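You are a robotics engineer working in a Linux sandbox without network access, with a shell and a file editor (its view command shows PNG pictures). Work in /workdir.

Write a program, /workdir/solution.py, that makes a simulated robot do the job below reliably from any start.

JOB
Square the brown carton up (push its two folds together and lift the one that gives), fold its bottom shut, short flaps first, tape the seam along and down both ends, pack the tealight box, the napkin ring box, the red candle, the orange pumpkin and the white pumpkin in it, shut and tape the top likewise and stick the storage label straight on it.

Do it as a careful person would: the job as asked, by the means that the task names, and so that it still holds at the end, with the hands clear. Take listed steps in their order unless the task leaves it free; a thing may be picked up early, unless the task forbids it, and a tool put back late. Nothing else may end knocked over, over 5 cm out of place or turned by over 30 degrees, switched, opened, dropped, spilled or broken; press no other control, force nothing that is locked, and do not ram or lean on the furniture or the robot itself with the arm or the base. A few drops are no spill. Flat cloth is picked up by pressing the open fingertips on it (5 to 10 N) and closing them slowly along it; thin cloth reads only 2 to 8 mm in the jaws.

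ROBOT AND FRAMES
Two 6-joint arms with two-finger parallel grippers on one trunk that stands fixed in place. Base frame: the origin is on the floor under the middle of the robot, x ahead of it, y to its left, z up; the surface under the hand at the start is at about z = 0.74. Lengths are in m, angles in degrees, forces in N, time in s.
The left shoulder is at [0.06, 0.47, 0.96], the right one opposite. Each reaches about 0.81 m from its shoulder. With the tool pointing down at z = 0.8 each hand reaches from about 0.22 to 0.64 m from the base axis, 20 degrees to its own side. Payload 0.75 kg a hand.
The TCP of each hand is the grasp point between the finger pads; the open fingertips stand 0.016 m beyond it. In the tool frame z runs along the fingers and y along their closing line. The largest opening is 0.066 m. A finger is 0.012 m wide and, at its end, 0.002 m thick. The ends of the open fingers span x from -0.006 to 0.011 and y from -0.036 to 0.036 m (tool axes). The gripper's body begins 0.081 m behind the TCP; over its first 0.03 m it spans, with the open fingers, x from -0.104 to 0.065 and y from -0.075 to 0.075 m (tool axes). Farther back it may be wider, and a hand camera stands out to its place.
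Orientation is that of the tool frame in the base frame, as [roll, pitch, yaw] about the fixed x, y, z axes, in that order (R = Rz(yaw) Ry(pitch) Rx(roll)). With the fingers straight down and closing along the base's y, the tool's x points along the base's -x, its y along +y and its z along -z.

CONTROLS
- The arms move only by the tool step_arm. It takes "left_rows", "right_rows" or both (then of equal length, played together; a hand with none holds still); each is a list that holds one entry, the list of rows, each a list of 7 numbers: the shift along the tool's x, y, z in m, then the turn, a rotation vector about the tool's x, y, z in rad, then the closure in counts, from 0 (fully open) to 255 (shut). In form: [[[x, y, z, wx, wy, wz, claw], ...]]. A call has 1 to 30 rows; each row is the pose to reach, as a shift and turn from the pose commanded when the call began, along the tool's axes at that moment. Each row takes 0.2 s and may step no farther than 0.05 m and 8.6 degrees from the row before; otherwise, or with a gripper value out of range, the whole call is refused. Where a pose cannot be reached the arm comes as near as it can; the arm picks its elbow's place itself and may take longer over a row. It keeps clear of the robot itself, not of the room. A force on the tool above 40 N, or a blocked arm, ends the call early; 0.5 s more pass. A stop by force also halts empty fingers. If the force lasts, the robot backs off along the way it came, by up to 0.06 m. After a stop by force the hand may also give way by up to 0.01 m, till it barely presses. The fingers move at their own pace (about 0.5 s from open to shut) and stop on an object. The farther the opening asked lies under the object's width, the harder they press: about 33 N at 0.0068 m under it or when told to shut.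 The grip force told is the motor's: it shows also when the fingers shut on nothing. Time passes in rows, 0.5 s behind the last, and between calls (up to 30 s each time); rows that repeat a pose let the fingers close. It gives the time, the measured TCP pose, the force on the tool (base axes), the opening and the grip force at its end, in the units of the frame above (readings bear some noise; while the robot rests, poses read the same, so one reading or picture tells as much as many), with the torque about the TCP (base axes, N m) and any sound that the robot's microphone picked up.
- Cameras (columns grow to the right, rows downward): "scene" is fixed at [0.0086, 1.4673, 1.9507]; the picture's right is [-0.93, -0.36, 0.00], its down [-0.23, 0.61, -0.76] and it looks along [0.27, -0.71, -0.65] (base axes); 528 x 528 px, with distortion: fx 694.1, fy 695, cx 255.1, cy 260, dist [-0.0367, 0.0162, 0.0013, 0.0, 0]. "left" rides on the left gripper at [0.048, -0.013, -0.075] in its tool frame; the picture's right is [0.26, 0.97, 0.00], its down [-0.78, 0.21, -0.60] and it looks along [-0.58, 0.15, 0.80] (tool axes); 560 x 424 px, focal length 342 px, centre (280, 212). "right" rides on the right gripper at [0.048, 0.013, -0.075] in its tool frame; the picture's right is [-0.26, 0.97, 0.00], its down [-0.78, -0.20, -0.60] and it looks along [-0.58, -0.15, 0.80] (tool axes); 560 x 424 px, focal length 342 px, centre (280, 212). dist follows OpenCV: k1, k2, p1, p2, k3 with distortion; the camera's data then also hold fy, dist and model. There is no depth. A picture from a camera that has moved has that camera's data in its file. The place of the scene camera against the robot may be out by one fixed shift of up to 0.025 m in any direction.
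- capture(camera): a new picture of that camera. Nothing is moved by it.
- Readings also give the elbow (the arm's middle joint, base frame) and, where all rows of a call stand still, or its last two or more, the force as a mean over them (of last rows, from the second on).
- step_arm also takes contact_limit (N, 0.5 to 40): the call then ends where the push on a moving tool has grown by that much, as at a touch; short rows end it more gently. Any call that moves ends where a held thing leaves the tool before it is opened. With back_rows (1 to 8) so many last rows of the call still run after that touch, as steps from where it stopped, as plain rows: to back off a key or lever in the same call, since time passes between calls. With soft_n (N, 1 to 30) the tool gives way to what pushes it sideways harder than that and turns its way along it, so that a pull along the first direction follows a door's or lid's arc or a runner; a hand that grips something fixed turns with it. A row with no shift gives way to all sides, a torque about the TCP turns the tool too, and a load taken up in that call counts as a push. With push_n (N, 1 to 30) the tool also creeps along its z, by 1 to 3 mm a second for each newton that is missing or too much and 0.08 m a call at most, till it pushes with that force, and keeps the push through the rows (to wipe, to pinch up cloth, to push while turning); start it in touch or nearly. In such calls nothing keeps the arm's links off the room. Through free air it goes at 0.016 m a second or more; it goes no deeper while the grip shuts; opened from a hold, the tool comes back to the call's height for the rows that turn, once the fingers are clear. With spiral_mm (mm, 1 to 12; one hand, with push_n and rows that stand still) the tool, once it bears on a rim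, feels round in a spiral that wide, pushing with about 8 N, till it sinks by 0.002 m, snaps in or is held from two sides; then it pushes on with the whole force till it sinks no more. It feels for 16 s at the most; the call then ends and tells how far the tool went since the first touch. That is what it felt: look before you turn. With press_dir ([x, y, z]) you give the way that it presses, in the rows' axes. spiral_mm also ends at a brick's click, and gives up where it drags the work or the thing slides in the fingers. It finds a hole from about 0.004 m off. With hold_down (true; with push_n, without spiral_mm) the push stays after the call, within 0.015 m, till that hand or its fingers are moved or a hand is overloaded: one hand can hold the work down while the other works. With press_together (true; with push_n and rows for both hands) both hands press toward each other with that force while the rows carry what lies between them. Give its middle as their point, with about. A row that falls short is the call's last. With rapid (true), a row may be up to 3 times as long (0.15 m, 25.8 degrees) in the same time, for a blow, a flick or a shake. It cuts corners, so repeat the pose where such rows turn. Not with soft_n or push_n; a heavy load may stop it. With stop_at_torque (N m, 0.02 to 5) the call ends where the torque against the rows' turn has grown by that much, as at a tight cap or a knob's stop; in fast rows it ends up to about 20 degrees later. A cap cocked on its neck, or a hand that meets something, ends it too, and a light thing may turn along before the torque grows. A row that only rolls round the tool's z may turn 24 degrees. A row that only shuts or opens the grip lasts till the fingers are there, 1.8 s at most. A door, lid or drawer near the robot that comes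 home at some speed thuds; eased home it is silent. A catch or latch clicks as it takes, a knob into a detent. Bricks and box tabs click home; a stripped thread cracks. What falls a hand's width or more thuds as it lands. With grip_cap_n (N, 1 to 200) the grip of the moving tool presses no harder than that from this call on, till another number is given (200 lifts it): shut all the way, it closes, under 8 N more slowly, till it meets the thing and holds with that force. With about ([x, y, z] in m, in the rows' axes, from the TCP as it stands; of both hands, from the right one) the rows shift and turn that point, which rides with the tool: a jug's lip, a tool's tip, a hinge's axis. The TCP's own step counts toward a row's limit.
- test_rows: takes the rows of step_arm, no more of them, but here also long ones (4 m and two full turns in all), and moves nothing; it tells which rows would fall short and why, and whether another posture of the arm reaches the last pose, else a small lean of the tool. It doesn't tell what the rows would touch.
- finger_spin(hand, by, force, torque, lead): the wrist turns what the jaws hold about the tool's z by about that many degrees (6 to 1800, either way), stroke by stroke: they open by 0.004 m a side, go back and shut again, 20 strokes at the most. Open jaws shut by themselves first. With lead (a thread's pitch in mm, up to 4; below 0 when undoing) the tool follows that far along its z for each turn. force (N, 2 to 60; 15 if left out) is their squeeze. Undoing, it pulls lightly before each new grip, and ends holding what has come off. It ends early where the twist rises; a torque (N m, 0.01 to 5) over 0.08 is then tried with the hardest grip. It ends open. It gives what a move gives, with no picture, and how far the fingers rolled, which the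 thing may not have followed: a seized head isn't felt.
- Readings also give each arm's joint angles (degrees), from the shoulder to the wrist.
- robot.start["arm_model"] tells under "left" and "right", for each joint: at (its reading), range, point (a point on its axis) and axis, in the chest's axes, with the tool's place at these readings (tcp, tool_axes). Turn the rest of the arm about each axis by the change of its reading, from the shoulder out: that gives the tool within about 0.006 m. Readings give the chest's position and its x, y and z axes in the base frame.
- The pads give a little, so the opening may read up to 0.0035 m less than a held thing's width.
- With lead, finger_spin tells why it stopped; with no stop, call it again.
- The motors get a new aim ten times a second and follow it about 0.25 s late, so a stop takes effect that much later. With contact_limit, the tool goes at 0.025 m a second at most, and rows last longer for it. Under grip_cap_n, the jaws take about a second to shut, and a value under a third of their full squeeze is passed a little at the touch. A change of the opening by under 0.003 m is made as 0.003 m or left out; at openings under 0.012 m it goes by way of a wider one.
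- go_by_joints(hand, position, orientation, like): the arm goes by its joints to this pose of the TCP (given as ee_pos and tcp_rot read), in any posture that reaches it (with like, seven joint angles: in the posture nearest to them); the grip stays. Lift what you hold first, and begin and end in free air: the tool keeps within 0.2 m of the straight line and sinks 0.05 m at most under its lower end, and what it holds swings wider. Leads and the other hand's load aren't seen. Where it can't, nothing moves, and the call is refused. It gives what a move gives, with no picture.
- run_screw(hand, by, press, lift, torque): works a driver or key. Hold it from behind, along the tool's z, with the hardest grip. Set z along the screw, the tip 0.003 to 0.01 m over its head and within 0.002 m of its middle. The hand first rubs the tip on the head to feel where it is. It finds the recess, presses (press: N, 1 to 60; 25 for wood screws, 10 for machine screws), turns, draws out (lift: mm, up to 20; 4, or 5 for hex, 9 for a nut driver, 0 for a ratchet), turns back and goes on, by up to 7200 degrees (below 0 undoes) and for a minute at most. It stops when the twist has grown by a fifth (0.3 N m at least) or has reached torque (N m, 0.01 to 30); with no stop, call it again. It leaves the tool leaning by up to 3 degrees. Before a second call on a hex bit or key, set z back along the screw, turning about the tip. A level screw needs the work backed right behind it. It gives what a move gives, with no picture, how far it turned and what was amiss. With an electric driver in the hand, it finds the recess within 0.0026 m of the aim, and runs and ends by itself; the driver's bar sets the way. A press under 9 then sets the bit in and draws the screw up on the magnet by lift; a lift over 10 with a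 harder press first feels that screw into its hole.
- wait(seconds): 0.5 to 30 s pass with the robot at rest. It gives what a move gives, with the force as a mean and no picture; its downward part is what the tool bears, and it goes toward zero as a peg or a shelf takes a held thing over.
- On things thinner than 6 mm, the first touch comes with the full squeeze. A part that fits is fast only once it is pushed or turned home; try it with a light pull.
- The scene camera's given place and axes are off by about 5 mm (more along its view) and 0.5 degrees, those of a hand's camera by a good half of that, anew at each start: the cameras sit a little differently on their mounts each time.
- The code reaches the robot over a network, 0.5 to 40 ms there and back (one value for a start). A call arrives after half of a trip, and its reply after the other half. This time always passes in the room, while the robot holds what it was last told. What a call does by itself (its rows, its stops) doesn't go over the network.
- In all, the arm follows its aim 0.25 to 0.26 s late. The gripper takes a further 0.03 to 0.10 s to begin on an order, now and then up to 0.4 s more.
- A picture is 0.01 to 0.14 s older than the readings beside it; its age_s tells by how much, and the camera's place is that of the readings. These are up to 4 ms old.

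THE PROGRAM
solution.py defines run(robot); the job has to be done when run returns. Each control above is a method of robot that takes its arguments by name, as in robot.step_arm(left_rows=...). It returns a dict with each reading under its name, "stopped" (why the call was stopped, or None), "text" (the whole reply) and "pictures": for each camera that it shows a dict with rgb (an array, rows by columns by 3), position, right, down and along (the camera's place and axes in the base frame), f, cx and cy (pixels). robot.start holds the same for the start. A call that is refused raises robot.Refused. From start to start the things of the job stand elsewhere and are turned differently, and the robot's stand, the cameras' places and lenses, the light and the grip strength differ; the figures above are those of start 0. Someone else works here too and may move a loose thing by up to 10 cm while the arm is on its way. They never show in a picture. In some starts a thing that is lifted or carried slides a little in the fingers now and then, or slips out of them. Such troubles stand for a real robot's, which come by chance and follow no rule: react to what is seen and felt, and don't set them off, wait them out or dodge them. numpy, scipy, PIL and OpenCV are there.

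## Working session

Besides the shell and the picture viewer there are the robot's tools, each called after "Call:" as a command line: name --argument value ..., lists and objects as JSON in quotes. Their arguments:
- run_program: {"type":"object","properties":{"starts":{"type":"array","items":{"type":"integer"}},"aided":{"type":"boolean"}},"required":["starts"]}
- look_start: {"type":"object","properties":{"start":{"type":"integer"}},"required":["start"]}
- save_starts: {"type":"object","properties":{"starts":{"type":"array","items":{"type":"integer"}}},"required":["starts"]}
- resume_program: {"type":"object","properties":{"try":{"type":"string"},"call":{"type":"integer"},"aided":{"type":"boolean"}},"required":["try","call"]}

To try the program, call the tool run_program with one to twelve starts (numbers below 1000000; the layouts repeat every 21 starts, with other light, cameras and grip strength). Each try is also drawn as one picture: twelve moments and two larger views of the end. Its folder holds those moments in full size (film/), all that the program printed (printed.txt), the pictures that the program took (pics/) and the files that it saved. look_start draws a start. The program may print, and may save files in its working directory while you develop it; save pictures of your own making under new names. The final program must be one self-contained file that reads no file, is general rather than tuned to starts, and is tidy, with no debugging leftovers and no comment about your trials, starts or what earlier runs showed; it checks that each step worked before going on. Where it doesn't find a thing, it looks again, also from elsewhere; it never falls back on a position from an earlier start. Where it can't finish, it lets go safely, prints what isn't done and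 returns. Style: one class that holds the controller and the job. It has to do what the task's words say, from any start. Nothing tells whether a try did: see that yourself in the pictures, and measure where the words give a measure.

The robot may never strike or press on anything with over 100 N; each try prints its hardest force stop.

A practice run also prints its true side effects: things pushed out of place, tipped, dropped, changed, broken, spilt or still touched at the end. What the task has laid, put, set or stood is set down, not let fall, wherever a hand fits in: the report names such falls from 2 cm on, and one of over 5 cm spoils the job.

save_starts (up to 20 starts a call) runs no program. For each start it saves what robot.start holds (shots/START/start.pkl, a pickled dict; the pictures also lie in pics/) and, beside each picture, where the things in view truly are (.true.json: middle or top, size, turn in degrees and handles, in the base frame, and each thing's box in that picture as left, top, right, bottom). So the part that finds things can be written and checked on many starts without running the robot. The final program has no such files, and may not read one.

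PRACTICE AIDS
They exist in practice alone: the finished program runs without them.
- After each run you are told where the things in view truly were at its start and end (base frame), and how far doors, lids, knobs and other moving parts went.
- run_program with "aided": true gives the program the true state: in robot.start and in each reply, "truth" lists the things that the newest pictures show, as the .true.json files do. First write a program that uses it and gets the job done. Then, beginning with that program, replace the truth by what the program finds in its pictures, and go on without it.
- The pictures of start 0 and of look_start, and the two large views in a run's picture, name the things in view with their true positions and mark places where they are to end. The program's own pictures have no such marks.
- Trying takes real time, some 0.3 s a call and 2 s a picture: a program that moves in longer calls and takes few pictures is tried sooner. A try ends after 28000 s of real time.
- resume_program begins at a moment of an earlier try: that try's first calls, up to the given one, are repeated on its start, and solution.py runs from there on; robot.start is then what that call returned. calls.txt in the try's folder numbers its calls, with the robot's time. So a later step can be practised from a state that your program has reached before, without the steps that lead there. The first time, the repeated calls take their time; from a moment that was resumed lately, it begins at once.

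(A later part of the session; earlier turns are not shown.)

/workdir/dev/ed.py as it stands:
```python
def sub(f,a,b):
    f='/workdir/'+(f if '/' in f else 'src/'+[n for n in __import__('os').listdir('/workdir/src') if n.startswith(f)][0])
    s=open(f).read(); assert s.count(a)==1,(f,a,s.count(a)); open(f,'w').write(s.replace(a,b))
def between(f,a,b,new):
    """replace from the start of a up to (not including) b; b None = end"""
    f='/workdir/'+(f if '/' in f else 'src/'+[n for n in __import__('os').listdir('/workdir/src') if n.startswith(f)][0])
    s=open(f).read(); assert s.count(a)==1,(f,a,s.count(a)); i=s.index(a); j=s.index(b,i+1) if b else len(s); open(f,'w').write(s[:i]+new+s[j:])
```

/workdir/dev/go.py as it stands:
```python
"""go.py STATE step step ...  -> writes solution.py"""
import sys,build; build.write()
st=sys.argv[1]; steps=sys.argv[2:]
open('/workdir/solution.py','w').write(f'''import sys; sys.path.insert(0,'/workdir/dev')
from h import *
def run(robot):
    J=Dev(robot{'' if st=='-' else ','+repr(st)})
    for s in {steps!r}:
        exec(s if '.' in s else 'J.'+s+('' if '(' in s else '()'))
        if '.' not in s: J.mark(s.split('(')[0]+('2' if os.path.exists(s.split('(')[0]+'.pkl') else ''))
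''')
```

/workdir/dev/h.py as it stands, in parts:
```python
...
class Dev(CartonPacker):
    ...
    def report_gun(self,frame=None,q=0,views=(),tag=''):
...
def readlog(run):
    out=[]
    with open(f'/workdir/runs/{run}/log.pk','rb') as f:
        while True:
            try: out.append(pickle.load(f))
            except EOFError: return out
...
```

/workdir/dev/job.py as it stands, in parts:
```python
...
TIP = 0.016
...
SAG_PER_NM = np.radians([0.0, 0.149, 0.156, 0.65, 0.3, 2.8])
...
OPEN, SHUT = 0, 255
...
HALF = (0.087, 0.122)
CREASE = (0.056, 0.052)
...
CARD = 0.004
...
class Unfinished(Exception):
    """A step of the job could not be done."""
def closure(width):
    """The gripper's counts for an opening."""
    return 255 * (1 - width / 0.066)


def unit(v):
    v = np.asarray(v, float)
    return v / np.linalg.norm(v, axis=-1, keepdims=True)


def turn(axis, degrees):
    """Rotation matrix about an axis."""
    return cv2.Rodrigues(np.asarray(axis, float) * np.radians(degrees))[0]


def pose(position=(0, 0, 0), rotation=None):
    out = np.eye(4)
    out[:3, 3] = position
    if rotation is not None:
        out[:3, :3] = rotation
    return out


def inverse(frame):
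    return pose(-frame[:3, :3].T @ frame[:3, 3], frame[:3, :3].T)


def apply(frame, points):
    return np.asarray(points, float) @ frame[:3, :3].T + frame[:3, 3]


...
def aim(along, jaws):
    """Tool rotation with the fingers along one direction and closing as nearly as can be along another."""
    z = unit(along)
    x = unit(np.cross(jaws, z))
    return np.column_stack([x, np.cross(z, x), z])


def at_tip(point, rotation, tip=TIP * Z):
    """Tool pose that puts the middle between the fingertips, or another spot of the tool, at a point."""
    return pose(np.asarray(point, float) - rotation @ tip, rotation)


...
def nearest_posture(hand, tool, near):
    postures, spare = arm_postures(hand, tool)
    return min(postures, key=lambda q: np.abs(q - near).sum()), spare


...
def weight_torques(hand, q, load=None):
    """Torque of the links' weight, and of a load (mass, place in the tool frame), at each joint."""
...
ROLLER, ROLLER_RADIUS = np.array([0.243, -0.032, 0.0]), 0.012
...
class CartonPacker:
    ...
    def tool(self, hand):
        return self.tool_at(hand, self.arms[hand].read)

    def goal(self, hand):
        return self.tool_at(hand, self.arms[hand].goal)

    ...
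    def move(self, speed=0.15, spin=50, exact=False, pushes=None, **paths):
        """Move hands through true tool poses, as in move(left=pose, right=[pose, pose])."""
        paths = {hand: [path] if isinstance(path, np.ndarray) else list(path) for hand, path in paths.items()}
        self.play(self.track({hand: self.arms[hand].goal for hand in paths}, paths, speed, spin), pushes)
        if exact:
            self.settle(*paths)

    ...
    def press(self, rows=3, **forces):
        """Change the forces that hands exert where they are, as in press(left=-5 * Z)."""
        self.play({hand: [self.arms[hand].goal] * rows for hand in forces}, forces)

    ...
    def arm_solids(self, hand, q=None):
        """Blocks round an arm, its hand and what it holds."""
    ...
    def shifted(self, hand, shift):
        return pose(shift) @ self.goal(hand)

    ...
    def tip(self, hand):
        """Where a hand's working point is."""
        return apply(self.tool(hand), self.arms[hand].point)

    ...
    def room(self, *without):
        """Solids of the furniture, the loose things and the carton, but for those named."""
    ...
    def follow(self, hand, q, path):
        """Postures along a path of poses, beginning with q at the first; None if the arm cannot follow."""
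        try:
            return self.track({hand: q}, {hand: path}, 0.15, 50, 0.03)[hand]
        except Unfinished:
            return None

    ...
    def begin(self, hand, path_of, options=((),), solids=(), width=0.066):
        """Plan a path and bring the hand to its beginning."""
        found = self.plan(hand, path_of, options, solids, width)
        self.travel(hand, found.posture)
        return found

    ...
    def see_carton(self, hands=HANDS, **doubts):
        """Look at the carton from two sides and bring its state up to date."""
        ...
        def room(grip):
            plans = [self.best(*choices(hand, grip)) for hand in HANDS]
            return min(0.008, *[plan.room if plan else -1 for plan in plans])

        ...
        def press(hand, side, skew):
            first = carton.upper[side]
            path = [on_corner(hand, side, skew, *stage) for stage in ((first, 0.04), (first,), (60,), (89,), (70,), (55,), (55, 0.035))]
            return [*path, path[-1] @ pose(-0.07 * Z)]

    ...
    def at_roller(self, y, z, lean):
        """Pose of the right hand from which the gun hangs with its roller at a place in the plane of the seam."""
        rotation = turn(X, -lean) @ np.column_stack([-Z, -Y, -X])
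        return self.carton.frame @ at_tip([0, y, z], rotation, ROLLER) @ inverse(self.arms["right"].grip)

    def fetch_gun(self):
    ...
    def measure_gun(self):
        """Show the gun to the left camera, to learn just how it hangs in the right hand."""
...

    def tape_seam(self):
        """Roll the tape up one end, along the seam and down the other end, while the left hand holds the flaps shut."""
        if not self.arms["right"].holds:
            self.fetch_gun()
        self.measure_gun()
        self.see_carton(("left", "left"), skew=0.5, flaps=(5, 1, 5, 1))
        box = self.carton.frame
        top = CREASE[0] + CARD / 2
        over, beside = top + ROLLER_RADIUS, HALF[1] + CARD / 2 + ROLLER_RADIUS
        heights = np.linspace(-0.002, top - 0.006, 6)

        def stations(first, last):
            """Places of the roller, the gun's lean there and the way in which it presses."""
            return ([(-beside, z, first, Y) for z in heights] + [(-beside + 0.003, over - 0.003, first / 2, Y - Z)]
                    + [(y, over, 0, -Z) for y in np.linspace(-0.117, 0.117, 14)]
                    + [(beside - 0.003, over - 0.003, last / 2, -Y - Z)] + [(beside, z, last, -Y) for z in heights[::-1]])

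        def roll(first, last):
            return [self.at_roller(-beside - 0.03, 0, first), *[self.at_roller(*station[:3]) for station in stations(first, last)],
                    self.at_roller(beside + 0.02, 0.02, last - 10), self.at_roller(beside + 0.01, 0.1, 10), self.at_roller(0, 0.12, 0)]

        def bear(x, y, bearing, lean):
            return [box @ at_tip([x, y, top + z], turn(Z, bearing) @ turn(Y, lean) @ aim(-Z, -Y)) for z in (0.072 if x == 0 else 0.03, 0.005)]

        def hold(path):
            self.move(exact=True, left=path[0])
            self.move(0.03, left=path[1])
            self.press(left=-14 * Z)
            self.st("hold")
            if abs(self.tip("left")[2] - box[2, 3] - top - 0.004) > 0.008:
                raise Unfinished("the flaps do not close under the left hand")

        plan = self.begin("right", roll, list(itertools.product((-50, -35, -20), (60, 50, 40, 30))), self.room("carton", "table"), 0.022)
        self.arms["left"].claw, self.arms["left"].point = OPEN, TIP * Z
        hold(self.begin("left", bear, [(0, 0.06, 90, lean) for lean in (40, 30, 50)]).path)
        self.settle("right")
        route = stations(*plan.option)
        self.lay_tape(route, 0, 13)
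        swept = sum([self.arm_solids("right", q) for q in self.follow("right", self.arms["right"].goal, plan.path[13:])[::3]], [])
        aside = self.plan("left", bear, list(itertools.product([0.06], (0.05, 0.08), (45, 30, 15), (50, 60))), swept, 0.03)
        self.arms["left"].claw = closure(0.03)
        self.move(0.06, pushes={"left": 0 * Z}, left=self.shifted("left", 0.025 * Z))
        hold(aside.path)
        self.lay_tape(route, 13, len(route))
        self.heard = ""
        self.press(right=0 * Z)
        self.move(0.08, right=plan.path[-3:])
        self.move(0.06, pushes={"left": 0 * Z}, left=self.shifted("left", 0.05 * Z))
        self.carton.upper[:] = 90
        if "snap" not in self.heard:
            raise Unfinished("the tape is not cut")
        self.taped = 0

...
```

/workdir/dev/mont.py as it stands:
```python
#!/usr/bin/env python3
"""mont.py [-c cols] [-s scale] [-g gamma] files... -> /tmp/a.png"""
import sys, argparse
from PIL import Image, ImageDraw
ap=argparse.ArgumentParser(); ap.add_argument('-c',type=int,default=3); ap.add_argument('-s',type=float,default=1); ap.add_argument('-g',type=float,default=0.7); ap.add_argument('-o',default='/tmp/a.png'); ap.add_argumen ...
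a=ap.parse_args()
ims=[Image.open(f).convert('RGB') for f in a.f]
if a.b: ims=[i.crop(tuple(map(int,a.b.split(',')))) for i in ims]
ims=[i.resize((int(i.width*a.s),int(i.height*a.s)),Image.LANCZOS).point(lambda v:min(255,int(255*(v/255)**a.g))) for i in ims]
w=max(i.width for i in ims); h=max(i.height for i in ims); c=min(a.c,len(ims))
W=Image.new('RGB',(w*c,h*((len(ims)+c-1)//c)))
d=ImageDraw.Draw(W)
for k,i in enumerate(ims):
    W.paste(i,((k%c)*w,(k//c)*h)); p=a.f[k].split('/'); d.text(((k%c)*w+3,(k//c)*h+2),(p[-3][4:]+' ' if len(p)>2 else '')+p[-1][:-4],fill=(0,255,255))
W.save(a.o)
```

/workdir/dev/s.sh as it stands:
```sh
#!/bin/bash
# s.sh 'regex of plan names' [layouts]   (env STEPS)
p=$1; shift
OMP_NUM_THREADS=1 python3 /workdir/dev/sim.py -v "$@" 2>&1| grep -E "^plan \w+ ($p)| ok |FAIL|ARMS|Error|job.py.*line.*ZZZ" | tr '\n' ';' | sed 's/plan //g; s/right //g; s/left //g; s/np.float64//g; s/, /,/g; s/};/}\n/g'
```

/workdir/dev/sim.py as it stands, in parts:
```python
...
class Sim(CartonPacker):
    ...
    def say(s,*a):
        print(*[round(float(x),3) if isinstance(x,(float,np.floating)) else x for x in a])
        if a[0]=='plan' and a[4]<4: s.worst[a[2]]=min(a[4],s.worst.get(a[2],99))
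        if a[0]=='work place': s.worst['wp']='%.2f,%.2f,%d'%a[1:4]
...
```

Call:
resume_program --try "053_start13" --call 162 --aided true

```text
start 13: the program crashed; ended at 421 s after 96 calls; force stops 0; side effects: tape gun is still touched; picture: runs/054_start13/film.png
truly, at the start (base frame, m): brown carton middle [0.391, 0.14, 0.742], turned -94.0 degrees; tealight box middle [0.391, 0.502, 0.758], turned -53.0 degrees; brown carton inside top [0.342, 0.143, 0.828], turned -94.0 degrees; napkin ring box middle [0.628, 0.128, 0.76], turned 115.0 degrees; red candle middle [0.603, 0.229, 0.761], turned -4.0 degrees; orange pumpkin middle [0.509, 0.358, 0.762], turned 2.0 degrees; white pumpkin middle [0.293, 0.501, 0.762], turned -118.0 degrees; storage label middle [0.649, -0.373, 0.815], turned -125.0 degrees; brown carton back wall middle [0.379, -0.03, 0.752], turned to 178.0 degrees (shut 90.0, open 0.0); brown carton back bottom flap middle [0.281, -0.023, 0.752], turned to 0.0 degrees (shut 90.0, open 0.0); brown carton back top flap middle [0.478, -0.037, 0.752], turned to 0.0 degrees (shut 90.0, open 0.0); brown carton front bottom flap middle [0.293, 0.147, 0.742], turned to 0.0 degrees (shut 90.0, open 0.0); brown carton left wall middle [0.394, 0.175, 0.749], turned to 2.0 degrees (shut 90.0, open 0.0); brown carton left bottom flap middle [0.299, 0.181, 0.749], turned to 0.0 degrees (shut 90.0, open 0.0); brown carton front top flap middle [0.49, 0.133, 0.742], turned to 0.0 degrees (shut 90.0, open 0.0); brown carton left top flap middle [0.488, 0.168, 0.749], turned to 0.0 degrees (shut 90.0, open 0.0)
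truly, at the end (base frame, m): brown carton middle [0.223, 0.108, 0.881], turned -68.0 degrees; tealight box middle [0.391, 0.502, 0.758], turned -53.0 degrees; brown carton inside top [0.304, 0.141, 0.931], turned -68.0 degrees; napkin ring box middle [0.628, 0.128, 0.76], turned 115.0 degrees; red candle middle [0.603, 0.229, 0.761], turned -4.0 degrees; orange pumpkin middle [0.509, 0.358, 0.762], turned 2.0 degrees; white pumpkin middle [0.293, 0.501, 0.762], turned -118.0 degrees; storage label middle [0.649, -0.373, 0.815], turned -125.0 degrees; red tape gun middle [0.389, -0.081, 1.125], turned -151.0 degrees; brown carton right bottom flap middle [0.335, 0.067, 0.933], turned to 89.7 degrees (shut 90.0, open 0.0); brown carton back bottom flap middle [0.346, 0.153, 0.937], turned to 89.9 degrees (shut 90.0, open 0.0); brown carton right wall middle [0.351, 0.026, 0.881], turned to 88.4 degrees (shut 90.0, open 0.0); brown carton back wall middle [0.386, 0.17, 0.881], turned to 91.6 degrees (shut 90.0, open 0.0); brown carton front bottom flap middle [0.263, 0.125, 0.937], turned to 90.0 degrees (shut 90.0, open 0.0); brown carton left bottom flap middle [0.274, 0.211, 0.933], turned to 89.7 degrees (shut 90.0, open 0.0); brown carton right top flap middle [0.351, 0.026, 0.787], turned to 0.0 degrees (shut 90.0, open 0.0)
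truly, parts that move: brown carton back wall turns from 90 (shut) to 0 (open) degrees: 178 at the start, 91.1 to 178 on the way, 91.6 at the end; brown carton back bottom flap turns from 90 (shut) to 0 (open) degrees: 0 at the start, -1.4 to 90.3 on the way, 89.9 at the end; brown carton back top flap turns from 90 (shut) to 0 (open) degrees: 0 at the start, 0 to 0.3 on the way, 0.3 at the end; brown carton front bottom flap turns from 90 (shut) to 0 (open) degrees: 0 at the start, -1.5 to 90.3 on the way, 90 at the end; brown carton left wall turns from 90 (shut) to 0 (open) degrees: 2 at the start, 2 to 88.5 on the way, 88.4 at the end; brown carton left bottom flap turns from 90 (shut) to 0 (open) degrees: 0 at the start, 0 to 97.4 on the way, 89.7 at the end; brown carton front top flap turns from 90 (shut) to 0 (open) degrees: 0 at the start, 0 to 1.2 on the way, -0 at the end; brown carton left top flap turns from 90 (shut) to 0 (open) degrees: 0 at the start, 0 to 0 on the way, -0 at the end
 fbf=89.9 lbf=90.0 rbf=90.0 rw=88.9 C(224 107 881 y-68 t90) |l e0,-3,0 F1.2,-1.3,20 w30.4 |r e-11,11,-25 F-1.5,-1.4,1 w21.8
[230 381s] (13, 7.5) [-15   2  50] true [-32 -89  37] sw [-3 -1] C [ 0 91 -2] w21.8 
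[231 382s] (13, 8.2) [-14   2  49] true [-33 -87  37] sw [-3 -1] C [ 0 91 -2] w21.8 
[232 383s] (13, 8.9) [-15   3  48] true [-31 -88  35] sw [-2 -1] C [ 0 91 -2] w21.8 
[233 384s] (13, 9.6) [-15   3  47] true [-32 -87  34] sw [-3 -1] C [ 0 91 -2] w21.8 
[234 385s] (14, 9.6) [-17  22  43] true [-34 -69  31] sw [-3 -1] C [ 0 91 -2] w21.8 
[235 386s] (15, 9.6) [-18  41  44] true [-34 -50  31] sw [-3 -1] C [ 0 91 -2] w21.8 
[236 388s] (16, 9.6) [-14  48  43] true [-30 -47  30] sw [-3  0] C [ 0 91 -2] w21.8 
[237 389s] (17, 9.6) [-11  53  42] true [-29 -45  29] sw [-4  1] C [ 0 91 -2] w21.8 
[238 390s] (18, 9.6) [-6 62 42] true [-29 -46  29] sw [-5  4] C [ 0 91 -2] w22.1 
[239 392s] (19, 9.6) [-4 75 42] true [-28 -45  28] sw [-5  7] C [ 0 91 -2] w23.0 
[240 393s] (20, 9.6) [-1 88 42] true [-29 -48  30] sw [-6 12] C [ 0 91 -2] w24.1 
[242 397s] (21, 7.1) [19 87 77] true [-28 -20  71] sw [-13   3] C [ 0 91 -2] w21.8 
[244 401s] (22, 5) [17 90 67] true [-27 -20  70] sw [-12   3] C [ 0 91 -2] w22.0 
[246 403s] (22, 5.7) [16 88 67] true [-29 -21  71] sw [-12   3] C [ 0 91 -2] w22.0 
[248 405s] (22, 6.4) [17 88 67] true [-29 -21  71] sw [-13   3] C [ 0 91 -2] w22.0 
[250 407s] (22, 7.1) [17 89 67] true [-29 -22  72] sw [-12   4] C [ 0 91 -2] w21.8 
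[251 408s] (23, 7.1) [16 87 66] true [-30 -23  71] sw [-13   3] C [ 0 91 -2] w21.8 
[252 409s] (24, 7.1) [20 74 57] true [ -24 -130   66] sw [-12   4] C [ 19 178  -2] w22.0 
[253 410s] (25, 7.1) [19 72 47] true [ -27 -134   61] sw [-13   6] C [ 19 178  -2] w22.5 
[254 411s] (26, 7.1) [19 71 39] true [ -23 -138   58] sw [-11   8] C [ 19 178  -2] w22.9 
[255 412s] (27, 7.1) [20 75 32] true [ -25 -139   59] sw [-12  10] C [ 20 179  -2] w23.6 
Traceback (most recent call last):
  File "solution.py", line 6, in run
    exec(s if '.' in s else 'J.'+s+('' if '(' in s else '()'))
    ~~~~^^^^^^^^^^^^^^^^^^^^^^^^^^^^^^^^^^^^^^^^^^^^^^^^^^^^^^
  File "<string>", line 1, in <module>
  File "/workdir/dev/job.py", line 1500, in tape_seam
    raise Unfinished("the tape is not cut")
job.Unfinished: the tape is not cut
```

```bash
cd /workdir && cut -c1-200 runs/054_start13/printed.txt | sed -n 2,42p; python3 dev/mont.py -c 2 -s 0.9 $(ls runs/054_start13/v/*_fit.jpg | head -2) $(ls runs/054_start13/v/*right.jpg | head -2)
```

```text
[165 282s] see tape gun m1.51 q0.75 [-8. -2.  5.] y0
[165 282s] plan right take (55, 0) 21
[167 286s] see tape gun m0.00 q0.66 [-7. -2.  4.] y0
[172 292s] grasp tape gun 0.0218 33.9
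[172 292s] plan right lift (25, 0) 14
[173 296s]  [  -8 -357   51] true [  -6 -350   44] sw [1 1] C [-1 -2  0] w21.8 
[174 297s] MARK fetch_gun
[174 297s] plan right show (-0.17,) 50
[182 314s] gun fit q0.42 [ -6.   0. -10.] [ 2.4  0.2 -0.3]
[182 314s]  [  13 -166  153] true [  12 -172  145] sw [1 1] C [-1 -2  0] w21.8 
[188 324s] carton q0.53 err [1. 3. 2.] y0.2 skew -2.7 [53. 88. 55. 88.]
[188 324s]  bbf=52.1 fbf=53.3 lbf=88.9 rbf=88.9 rw=87.7 C(302 -69 881 y-60 t90)
[188 324s] plan right roll (-50, 60) 50
[189 331s] plan left bear (0, 0.06, 90, 40) 50
[193 338s] hold bbf=90.3 fbf=90.3 lbf=90.0 lw=87.7 rbf=90.0 C(300 -67 883 y-60 t90) |l e0,1,1 F-4.1,6.1,20 w65.3 |r e0,0,-3 F-0.4,-0.2,-1 w21.8
[198 342s] (0, 5) [   1 -133   -2] true [   2 -133   -8] sw [1 1] C [-2  0 -2] w21.8 
[200 344s] (0, 5.7) [   0 -132   -1] true [   2 -134  -10] sw [2 2] C [-2  0 -2] w21.8 
[202 346s] (0, 6.4) [   0 -132   -1] true [   2 -134   -9] sw [2 2] C [-2  0 -2] w21.8 
[204 348s] (0, 7.1) [   1 -131    2] true [   1 -133   -8] sw [1 2] C [-2  0 -2] w21.8 
[205 349s] (1, 7.1) [  -1 -126    9] true [   2 -134   -7] sw [2 5] C [-2  0 -2] w22.5 
[206 350s] (2, 7.1) [  -2 -121   19] true [   1 -134   -6] sw [2 8] C [-2  0 -2] w23.0 
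[207 351s] (3, 7.1) [  -2 -121   31] true [   0 -134    5] sw [1 8] C [-2  0 -2] w23.2 rip
[208 352s] (4, 7.1) [  -3 -120   41] true [  -3 -134   15] sw [1 9] C [-2  0 -2] w23.2 rip
[209 354s] (5, 7.1) [  -3 -119   52] true [   0 -134   26] sw [2 8] C [-2  0 -2] w23.4 
[211 357s] (6, 7.1) [  -2 -126   68] true [  -3 -131   58] sw [1 2] C [-2  0 -2] w21.8 rip
[213 361s] (7, 7.5) [ -12 -126   48] true [ -15 -134   41] sw [0 1] C [-2  0 -2] w21.8 
[215 363s] (7, 8.2) [ -11 -126   47] true [ -14 -136   40] sw [0 2] C [-2  0 -2] w21.8 
[217 365s] (7, 8.9) [ -12 -126   45] true [ -16 -136   36] sw [0 1] C [-2  0 -2] w21.8 
[219 366s] (7, 9.6) [ -15 -126   42] true [ -17 -136   34] sw [0 1] C [-2  0 -2] w21.8 
[220 368s] (8, 9.6) [ -14 -119   39] true [ -17 -135   32] sw [0 3] C [-2  0 -2] w22.1 
[221 369s] (9, 9.6) [ -13 -105   40] true [ -19 -135   32] sw [-1  8] C [-2  0 -2] w23.0 
[222 370s] (10, 9.6) [-12 -91  39] true [ -17 -135   33] sw [-1 12] C [-2  0 -2] w24.5 
[223 372s] (11, 9.6) [ -8 -80  39] true [ -17 -134   33] sw [-2 15] C [-2  0 -2] w25.4 
[224 373s] (12, 9.6) [ -5 -69  41] true [ -17 -133   38] sw [-2 18] C [-2  0 -2] w26.6 
[224 373s] plan left bear (0.06, 0.05, 45, 50) 17
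[225] !! step_arm None ['heard: snap']
[229 380s] hold bbf=90.3 fbf=89.9 lbf=90.0 rbf=90.0 rw=88.9 C(224 107 881 y-68 t90) |l e0,-3,0 F1.2,-1.3,20 w30.4 |r e-11,11,-25 F-1.5,-1.4,1 w21.8
[230 381s] (13, 7.5) [-15   2  50] true [-32 -89  37] sw [-3 -1] C [ 0 91 -2] w21.8 
[231 382s] (13, 8.2) [-14   2  49] true [-33 -87  37] sw [-3 -1] C [ 0 91 -2] w21.8 
[232 383s] (13, 8.9) [-15   3  48] true [-31 -88  35] sw [-2 -1] C [ 0 91 -2] w21.8 
[233 384s] (13, 9.6) [-15   3  47] true [-32 -87  34] sw [-3 -1] C [ 0 91 -2] w21.8 
```

View /tmp/a.png

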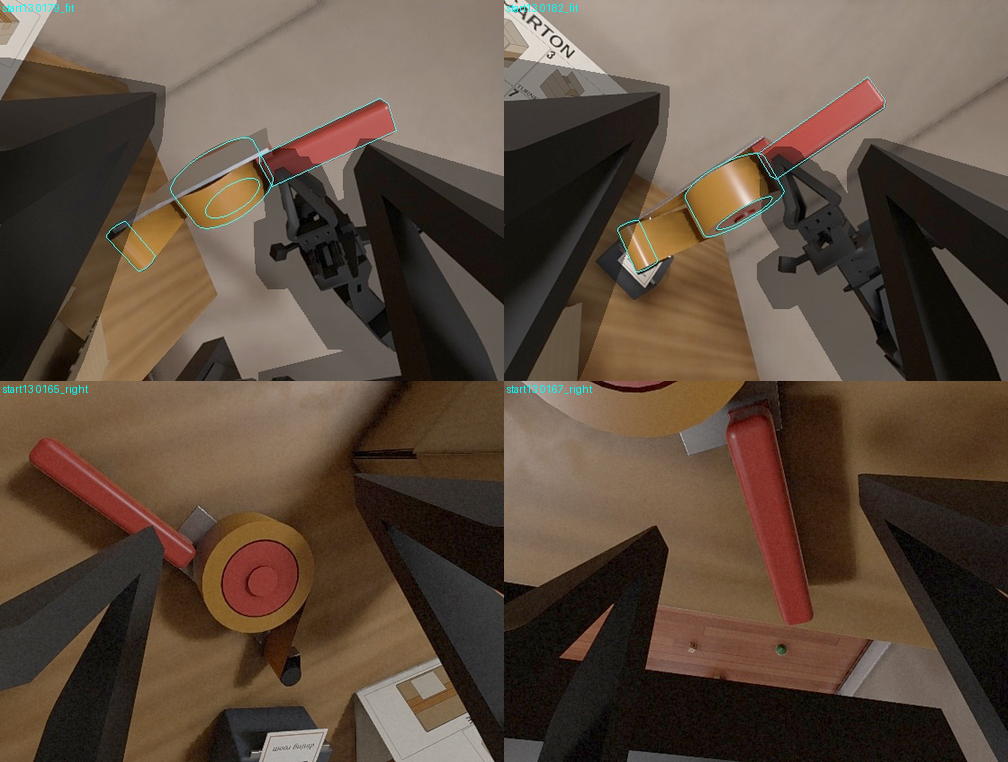

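```bash
cd /workdir
python3 - <<'E'
import sys; sys.path.insert(0,'/workdir/dev')
from ed import *
between('50','    def tape_seam',None,'''    def tape_seam(self):
        """Lay the tape up one end, along the seam and down the other end, while the left hand holds the flaps shut."""
        arm = self.arms["right"]
        if not arm.holds:
            self.fetch_gun()
        self.measure_gun()
        self.see_carton(("left", "left"), skew=0.5, flaps=(5, 1, 5, 1))
        box = self.carton.frame
        top = CREASE[0] + CARD / 2
        over, beside = top + ROLLER_RADIUS, HALF[1] + CARD / 2 + ROLLER_RADIUS
        heights = np.linspace(0.01, top - 0.007, 5)

        def roll(first, last):
            return [self.at_roller(*station) for station in (
                (-beside - 0.025, 0.03, 0), (-beside, 0.01, first), (-beside, over, first), (-0.1, over, 0), (0, over, 0), (0.11, over, 0),
                (beside, top, last), (beside, 0.01, last), (beside + 0.03, 0.01, last - 10), (beside + 0.02, 0.1, 10), (0, 0.12, 0))]

        def bear(x, y, bearing, lean):
            return [box @ at_tip([x, y, top + z], turn(Z, bearing) @ turn(Y, lean) @ aim(-Z, -Y)) for z in (0.072 if x == 0 else 0.03, 0.005)]

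        def hold(path):
            self.move(exact=True, left=path[0])
            self.move(0.03, left=path[1])
            self.press(left=-14 * Z)
            self.st("hold")
            if abs(self.tip("left")[2] - box[2, 3] - top - 0.004) > 0.008:
                raise Unfinished("the flaps do not close under the left hand")

        plan = self.begin("right", roll, list(itertools.product((-40, -25, -10), (60, 50, 40, 30))), self.room("carton", "table"), 0.022)
        first, last = plan.option
        self.arms["left"].claw, self.arms["left"].point = OPEN, TIP * Z
        hold(self.begin("left", bear, [(0, 0.06, 90, lean) for lean in (40, 30, 50)]).path)
        self.set_roller(-beside, 0.03, 0, Y, 0.015, learn=True)
        laid = [self.stamp(-beside, z, first, Y) for z in heights]
        self.stamp(-beside + 0.0035, over - 0.0035, first / 2, unit(Y - Z), (5,))
        self.set_roller(-0.115, over, 0, -Z, 0.012, learn=True)
        laid += self.roll_along(np.linspace(-0.115, -0.01, 7), over)
        swept = sum([self.arm_solids("right", q) for q in self.follow("right", arm.goal, plan.path[4:])[::3]], [])
        aside = self.plan("left", bear, list(itertools.product([0.06], (0.05, 0.08), (45, 30, 15), (50, 60))), swept, 0.03)
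        self.move(0.06, pushes={"left": 0 * Z}, left=self.shifted("left", 0.025 * Z))
        self.arms["left"].claw = closure(0.03)
        hold(aside.path)
        laid += self.roll_along(np.linspace(0.008, 0.108, 7), over)
        self.stamp(0.115, over, 0, -Z, (7,))
        self.stamp(beside - 0.0035, over - 0.0035, last / 2, unit(-Y - Z), (5,))
        laid += [self.stamp(beside, z, last, -Y) for z in heights[::-1]]
        self.say("laid", np.array(laid, int))
        self.heard = ""
        self.press(right=0 * Z)
        self.move(0.08, right=plan.path[-3:])
        self.move(0.06, pushes={"left": 0 * Z}, left=self.shifted("left", 0.05 * Z))
        self.carton.upper[:] = 90
        if "snap" not in self.heard:
            raise Unfinished("the tape is not cut")

    def roller_miss(self, most):
        """How far the roller is from where it is meant to be, in the carton's axes."""
        miss = (self.tip("right") - apply(self.goal("right"), self.arms["right"].point)) @ self.carton.frame[:3, :3]
        if np.linalg.norm(miss) > most:
            raise Unfinished("the roller runs off its way")
        return miss

    def set_roller(self, y, z, lean, way, clear=0.005, learn=False):
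        """Lift the roller off and set it lightly on another place; the touch may also teach just where it is in the hand."""
        arm, way = self.arms["right"], self.carton.frame[:3, :3] @ way
        off = self.shifted("right", -0.005 * unit(arm.push)) if arm.push.any() else self.goal("right")
        self.move(0.05, exact=True, pushes={"right": 0 * Z}, right=off)
        self.move(0.05, exact=True, right=pose(-clear * way) @ self.at_roller(y, z, lean))
        self.move(0.02, pushes={"right": 2 * way}, right=self.at_roller(y, z, lean))
        if learn:
            self.press(right=(2.2 - 1.5 * way[2]) * way)
            beyond = self.carton.frame[:3, :3] @ self.roller_miss(0.02) @ way
            self.report_gun(tag="learn")
            arm.grip = inverse(self.tool("right")) @ pose((0.001 - beyond) * way) @ self.tool("right") @ arm.grip
            arm.point = apply(arm.grip, ROLLER)

    def stamp(self, y, z, lean, way, forces=(4.5, 5.5, 6.5)):
        """Press the tape on at one place, no harder than it takes to hear it come off the roll."""
        self.heard = ""
        self.set_roller(y, z, lean, way)
        for force in forces:
            self.press(right=force * self.carton.frame[:3, :3] @ way)
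            self.report_gun(tag=force)
            self.roller_miss(0.03)
            if "rip" in self.heard:
                return True
        return False

    def roll_along(self, places, z):
        """Roll along the seam; tell for each stretch whether tape was heard coming off the roll."""
        laid, drag = [], 0.0
        for y in places:
            self.heard = ""
            self.move(0.04, pushes={"right": self.carton.frame[:3, :3] @ [0, drag, -7.5]}, right=[self.at_roller(y, z, 0)] * 2)
            self.report_gun(tag=round(drag, 1))
            drag = np.clip(drag - 100 * self.roller_miss(0.022)[1], 1, 3)
            laid.append("rip" in self.heard)
        return laid
''')
E
STEPS='square_up;stand_up;fold_short_flaps;fold_long_flaps;tape_seam;return_gun' dev/s.sh 'roll|bear|lift|lay' 13 && python3 dev/go.py 054_start13/fetch_gun tape_seam return_gun "J.view_of('right',apply(J.carton.frame,[0,-.12,.04]),0,35,.25)" "J.view_of('left',apply(J.carton.frame,[0,.1,.04]),0,35,.25)"
```

```text
lift (25,0) 12;roll (-40,50) 50;bear (0,0.06,90,40) 50;bear (0.06,0.05,45,50) 15;lay (25,0) 12;13 ok t=343 calls=193 cpu=6 {'wp': '0.38,-0.02,30'}
```

Call:
resume_program --try "054_start13" --call 174 --aided true

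```text
start 13: the program crashed; ended at 362 s after 48 calls; force stops 1, the hardest at 40 N; side effects: decor carton back bottom is still touched; decor carton front bottom is still touched; tape gun is still touched; picture: runs/055_start13/film.png
truly, at the start (base frame, m): brown carton middle [0.391, 0.14, 0.742], turned -94.0 degrees; tealight box middle [0.391, 0.502, 0.758], turned -53.0 degrees; brown carton inside top [0.342, 0.143, 0.828], turned -94.0 degrees; napkin ring box middle [0.628, 0.128, 0.76], turned 115.0 degrees; red candle middle [0.603, 0.229, 0.761], turned -4.0 degrees; orange pumpkin middle [0.509, 0.358, 0.762], turned 2.0 degrees; white pumpkin middle [0.293, 0.501, 0.762], turned -118.0 degrees; storage label middle [0.649, -0.373, 0.815], turned -125.0 degrees; brown carton back wall middle [0.379, -0.03, 0.752], turned to 178.0 degrees (shut 90.0, open 0.0); brown carton back bottom flap middle [0.281, -0.023, 0.752], turned to 0.0 degrees (shut 90.0, open 0.0); brown carton back top flap middle [0.478, -0.037, 0.752], turned to 0.0 degrees (shut 90.0, open 0.0); brown carton front bottom flap middle [0.293, 0.147, 0.742], turned to 0.0 degrees (shut 90.0, open 0.0); brown carton left wall middle [0.394, 0.175, 0.749], turned to 2.0 degrees (shut 90.0, open 0.0); brown carton left bottom flap middle [0.299, 0.181, 0.749], turned to 0.0 degrees (shut 90.0, open 0.0); brown carton front top flap middle [0.49, 0.133, 0.742], turned to 0.0 degrees (shut 90.0, open 0.0); brown carton left top flap middle [0.488, 0.168, 0.749], turned to 0.0 degrees (shut 90.0, open 0.0)
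truly, at the end (base frame, m): brown carton middle [0.3, -0.065, 0.881], turned -60.0 degrees; tealight box middle [0.391, 0.502, 0.758], turned -53.0 degrees; napkin ring box middle [0.628, 0.128, 0.76], turned 115.0 degrees; red candle middle [0.603, 0.229, 0.761], turned -4.0 degrees; orange pumpkin middle [0.509, 0.358, 0.762], turned 2.0 degrees; white pumpkin middle [0.293, 0.501, 0.762], turned -118.0 degrees; storage label middle [0.649, -0.373, 0.815], turned -125.0 degrees; brown carton left bottom flap middle [0.335, 0.043, 0.933], turned to 89.7 degrees (shut 90.0, open 0.0); red tape gun middle [0.506, -0.251, 0.986], turned 121.0 degrees; brown carton front bottom flap middle [0.337, -0.044, 0.938], turned to 88.3 degrees (shut 90.0, open 0.0); brown carton back bottom flap middle [0.416, -0.005, 0.939], turned to 88.1 degrees (shut 90.0, open 0.0); brown carton left wall middle [0.315, 0.081, 0.881], turned to 87.8 degrees (shut 90.0, open 0.0); brown carton back wall middle [0.453, 0.017, 0.881], turned to 92.2 degrees (shut 90.0, open 0.0); brown carton right bottom flap middle [0.417, -0.091, 0.933], turned to 89.7 degrees (shut 90.0, open 0.0); brown carton left top flap middle [0.315, 0.081, 0.787], turned to -0.1 degrees (shut 90.0, open 0.0); brown carton right wall middle [0.438, -0.129, 0.881], turned to 87.8 degrees (shut 90.0, open 0.0)
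truly, parts that move: brown carton back wall turns from 90 (shut) to 0 (open) degrees: 178 at the start, 92.2 to 178 on the way, 92.2 at the end; brown carton back bottom flap turns from 90 (shut) to 0 (open) degrees: 0 at the start, 0 to 90.3 on the way, 88.1 at the end; brown carton back top flap turns from 90 (shut) to 0 (open) degrees: 0 at the start, 0 to 0 on the way, 0 at the end; brown carton front bottom flap turns from 90 (shut) to 0 (open) degrees: 0 at the start, 0 to 90.3 on the way, 88.3 at the end; brown carton left wall turns from 90 (shut) to 0 (open) degrees: 2 at the start, 2 to 87.8 on the way, 87.8 at the end; brown carton left bottom flap turns from 90 (shut) to 0 (open) degrees: 0 at the start, 0 to 90 on the way, 89.7 at the end; brown carton front top flap turns from 90 (shut) to 0 (open) degrees: 0 at the start, 0 to 0 on the way, 0 at the end; brown carton left top flap turns from 90 (shut) to 0 (open) degrees: 0 at the start, -0.1 to 0 on the way, -0.1 at the end
n q0.55 err [1. 3. 2.] y0.2 skew -2.6 [52. 87. 54. 88.]
[188 324s]  bbf=52.1 fbf=53.3 lbf=88.9 rbf=88.9 rw=87.7 C(302 -69 881 y-60 t90)
[188 324s] plan right roll (-40, 60) 50
[189 327s] plan left bear (0, 0.06, 90, 40) 50
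[193 335s] hold bbf=90.3 fbf=90.3 lbf=90.0 rbf=90.0 rw=87.7 C(301 -67 883 y-60 t90) |l e0,1,1 F-4.4,6.5,20 w65.3 |r e1,1,-2 F-3.2,-2.4,1 w21.8
[201 342s] learn [   0 -128   29] true [  -2 -140   21] sw [1 1] C [-1  1  1] w21.8 
[209 350s] 4.5 [   1 -135   10] true [  -1 -136    4] sw [1 1] C [-1  1  1] w21.8 rip
[213 354s] 4.5 [   0 -134   21] true [   0 -135   14] sw [1 2] C [-2  1  1] w21.8 
[214 356s] 5.5 [   0 -131   21] true [  -1 -135   10] sw [1 3] C [-1  1  1] w22.1 
[215 357s] 6.5 [  -1 -127   21] true [  -2 -137    3] sw [1 6] C [-1  1  1] w22.7 
[222] !! step_arm stopped in row 2 (left hand): the force on the tool passed its limit at 40 N (the readings are from after the stop); the commanded pose is now the measured one []
Traceback (most recent call last):
  File "solution.py", line 6, in run
    exec(s if '.' in s else 'J.'+s+('' if '(' in s else '()'))
    ~~~~^^^^^^^^^^^^^^^^^^^^^^^^^^^^^^^^^^^^^^^^^^^^^^^^^^^^^^
  File "<string>", line 1, in <module>
  File "/workdir/dev/job.py", line 1483, in tape_seam
    laid = [self.stamp(-beside, z, first, Y) for z in heights]
            ~~~~~~~~~~^^^^^^^^^^^^^^^^^^^^^^
  File "/workdir/dev/job.py", line 1529, in stamp
    self.set_roller(y, z, lean, way)
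    ~~~~~~~~~~~~~~~^^^^^^^^^^^^^^^^^
  File "/workdir/dev/job.py", line 1518, in set_roller
    self.move(0.02, pushes={"right": 2 * way}, right=self.at_roller(y, z, lean))
    ~~~~~~~~~^^^^^^^^^^^^^^^^^^^^^^^^^^^^^^^^^^^^^^^^^^^^^^^^^^^^^^^^^^^^^^^^^^^
  File "/workdir/dev/job.py", line 536, in move
    self.play(self.track({hand: self.arms[hand].goal for hand in paths}, paths, speed, spin), pushes)
    ~~~~~~~~~^^^^^^^^^^^^^^^^^^^^^^^^^^^^^^^^^^^^^^^^^^^^^^^^^^^^^^^^^^^^^^^^^^^^^^^^^^^^^^^^^^^^^^^^
  File "/workdir/dev/job.py", line 509, in play
    raise Unfinished(f"a move fell short: {reply['stopped'] or 'out of reach'}")
job.Unfinished: a move fell short: stopped in row 2 (left hand): the force on the tool passed its limit at 40 N (the readings are from after the stop); the commanded pose is now the measured one
```

```bash
cd /workdir && cut -c1-130 runs/055_start13/printed.txt | sed -n 3,30p
```

```text
[182 314s] gun fit q0.42 [ -5.  -1. -10.] [ 1.8  0.3 -0.6]
[182 314s]  [  12 -164  153] true [  11 -169  146] sw [1 1] C [-1 -2  0] w21.8 
[188 324s] carton q0.55 err [1. 3. 2.] y0.2 skew -2.6 [52. 87. 54. 88.]
[188 324s]  bbf=52.1 fbf=53.3 lbf=88.9 rbf=88.9 rw=87.7 C(302 -69 881 y-60 t90)
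[188 324s] plan right roll (-40, 60) 50
[189 327s] plan left bear (0, 0.06, 90, 40) 50
[193 335s] hold bbf=90.3 fbf=90.3 lbf=90.0 rbf=90.0 rw=87.7 C(301 -67 883 y-60 t90) |l e0,1,1 F-4.4,6.5,20 w65.3 |r e1,1,-2 F-3.2,
[201 342s] learn [   0 -128   29] true [  -2 -140   21] sw [1 1] C [-1  1  1] w21.8 
[209 350s] 4.5 [   1 -135   10] true [  -1 -136    4] sw [1 1] C [-1  1  1] w21.8 rip
[213 354s] 4.5 [   0 -134   21] true [   0 -135   14] sw [1 2] C [-2  1  1] w21.8 
[214 356s] 5.5 [   0 -131   21] true [  -1 -135   10] sw [1 3] C [-1  1  1] w22.1 
[215 357s] 6.5 [  -1 -127   21] true [  -2 -137    3] sw [1 6] C [-1  1  1] w22.7 
[222] !! step_arm stopped in row 2 (left hand): the force on the tool passed its limit at 40 N (the readings are from after the st
Traceback (most recent call last):
  File "solution.py", line 6, in run
    exec(s if '.' in s else 'J.'+s+('' if '(' in s else '()'))
    ~~~~^^^^^^^^^^^^^^^^^^^^^^^^^^^^^^^^^^^^^^^^^^^^^^^^^^^^^^
  File "<string>", line 1, in <module>
  File "/workdir/dev/job.py", line 1483, in tape_seam
    laid = [self.stamp(-beside, z, first, Y) for z in heights]
            ~~~~~~~~~~^^^^^^^^^^^^^^^^^^^^^^
  File "/workdir/dev/job.py", line 1529, in stamp
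    self.set_roller(y, z, lean, way)
    ~~~~~~~~~~~~~~~^^^^^^^^^^^^^^^^^
```

```bash
cd /workdir && python3 -c "
import sys; sys.path.insert(0,'dev')
from h import *
for d in readlog('055_start13')[12::3]:
    n,t,sent,read,goal,push,F,M,w=d['left']
    asked=nearest_posture('left',sent,goal)[0]
    print(n,np.degrees(read).round(1),np.degrees(read-asked-SAG_PER_NM*weight_torques('left',read)).round(2),F,M,d['right'][6])
"
```

```text
191 [54.4  7.6 96.   8.5 36.7 -3. ] [ 0.22 -0.52  0.24 -0.2  -0.2   0.3 ] [-3.4  5.1 -1.9] [-0.17 -0.03  0.08] [-0.5 -0.2 -1.5]
194 [ 54.2  11.4 103.8  10.5  25.3  -4.8] [ 0.04 -2.47 -1.95  0.07 -2.23  0.3 ] [ 4.  -6.1 20.8] [-0.37 -0.16 -0.06] [-0.2  0.2 -0.8]
197 [ 54.2  11.4 103.9  10.5  25.3  -4.8] [ 0.03 -2.49 -1.93  0.09 -2.24  0.28] [ 4.2 -6.2 21.7] [-0.39 -0.13 -0.06] [ 3.5  3.5 -7.1]
200 [ 54.2  11.4 103.8  10.4  25.4  -4.7] [ 0.04 -2.47 -2.    0.04 -2.09  0.35] [ 3.8 -4.5 21. ] [-0.32 -0.14  0.  ] [-2.8 -4.7 -3.9]
203 [ 54.2  11.4 103.8  10.4  25.4  -4.8] [ 0.03 -2.49 -1.99  0.04 -2.07  0.34] [ 3.8 -5.2 21.9] [-0.32 -0.16 -0.04] [ 3.4  3.3 -6.6]
206 [ 54.2  11.4 103.8  10.4  25.4  -4.8] [ 0.03 -2.48 -1.98  0.05 -2.09  0.33] [ 4.5 -5.6 21.3] [-0.34 -0.18  0.02] [-2.9 -1.6 -2. ]
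209 [ 54.3  11.4 103.8  10.2  25.5  -4.4] [ 0.08 -2.48 -2.03 -0.21 -1.97  0.7 ] [ 2.6 -3.2 23.4] [-0.28 -0.17  0.04] [ 7.4 -3.6 -8.1]
212 [ 54.3  11.4 103.8  10.2  25.5  -4.4] [ 0.09 -2.49 -2.02 -0.22 -1.98  0.72] [ 2.8 -4.6 21.8] [-0.27 -0.2  -0.01] [ 7.6 -0.4 -7.8]
215 [ 54.2  11.4 103.7  10.3  25.7  -4.6] [-0.01 -2.52 -2.09 -0.09 -1.8   0.5 ] [ 1.1 -2.6 23.5] [-0.24 -0.22 -0.01] [ 7.1 -5.5 -7.3]
218 [ 54.3  11.4 103.7  10.3  25.7  -4.6] [ 0.09 -2.52 -2.09 -0.09 -1.8   0.5 ] [ 2.3 -4.3 21.6] [-0.18 -0.13 -0.02] [ 1.7  1.4 -6. ]
221 [ 54.3  11.4 103.7  10.3  25.7  -4.6] [ 0.09 -2.52 -2.09 -0.09 -1.8   0.5 ] [ 2.3 -5.3 21.5] [-0.21 -0.18 -0.02] [  0.9   0.3 -10.7]
```

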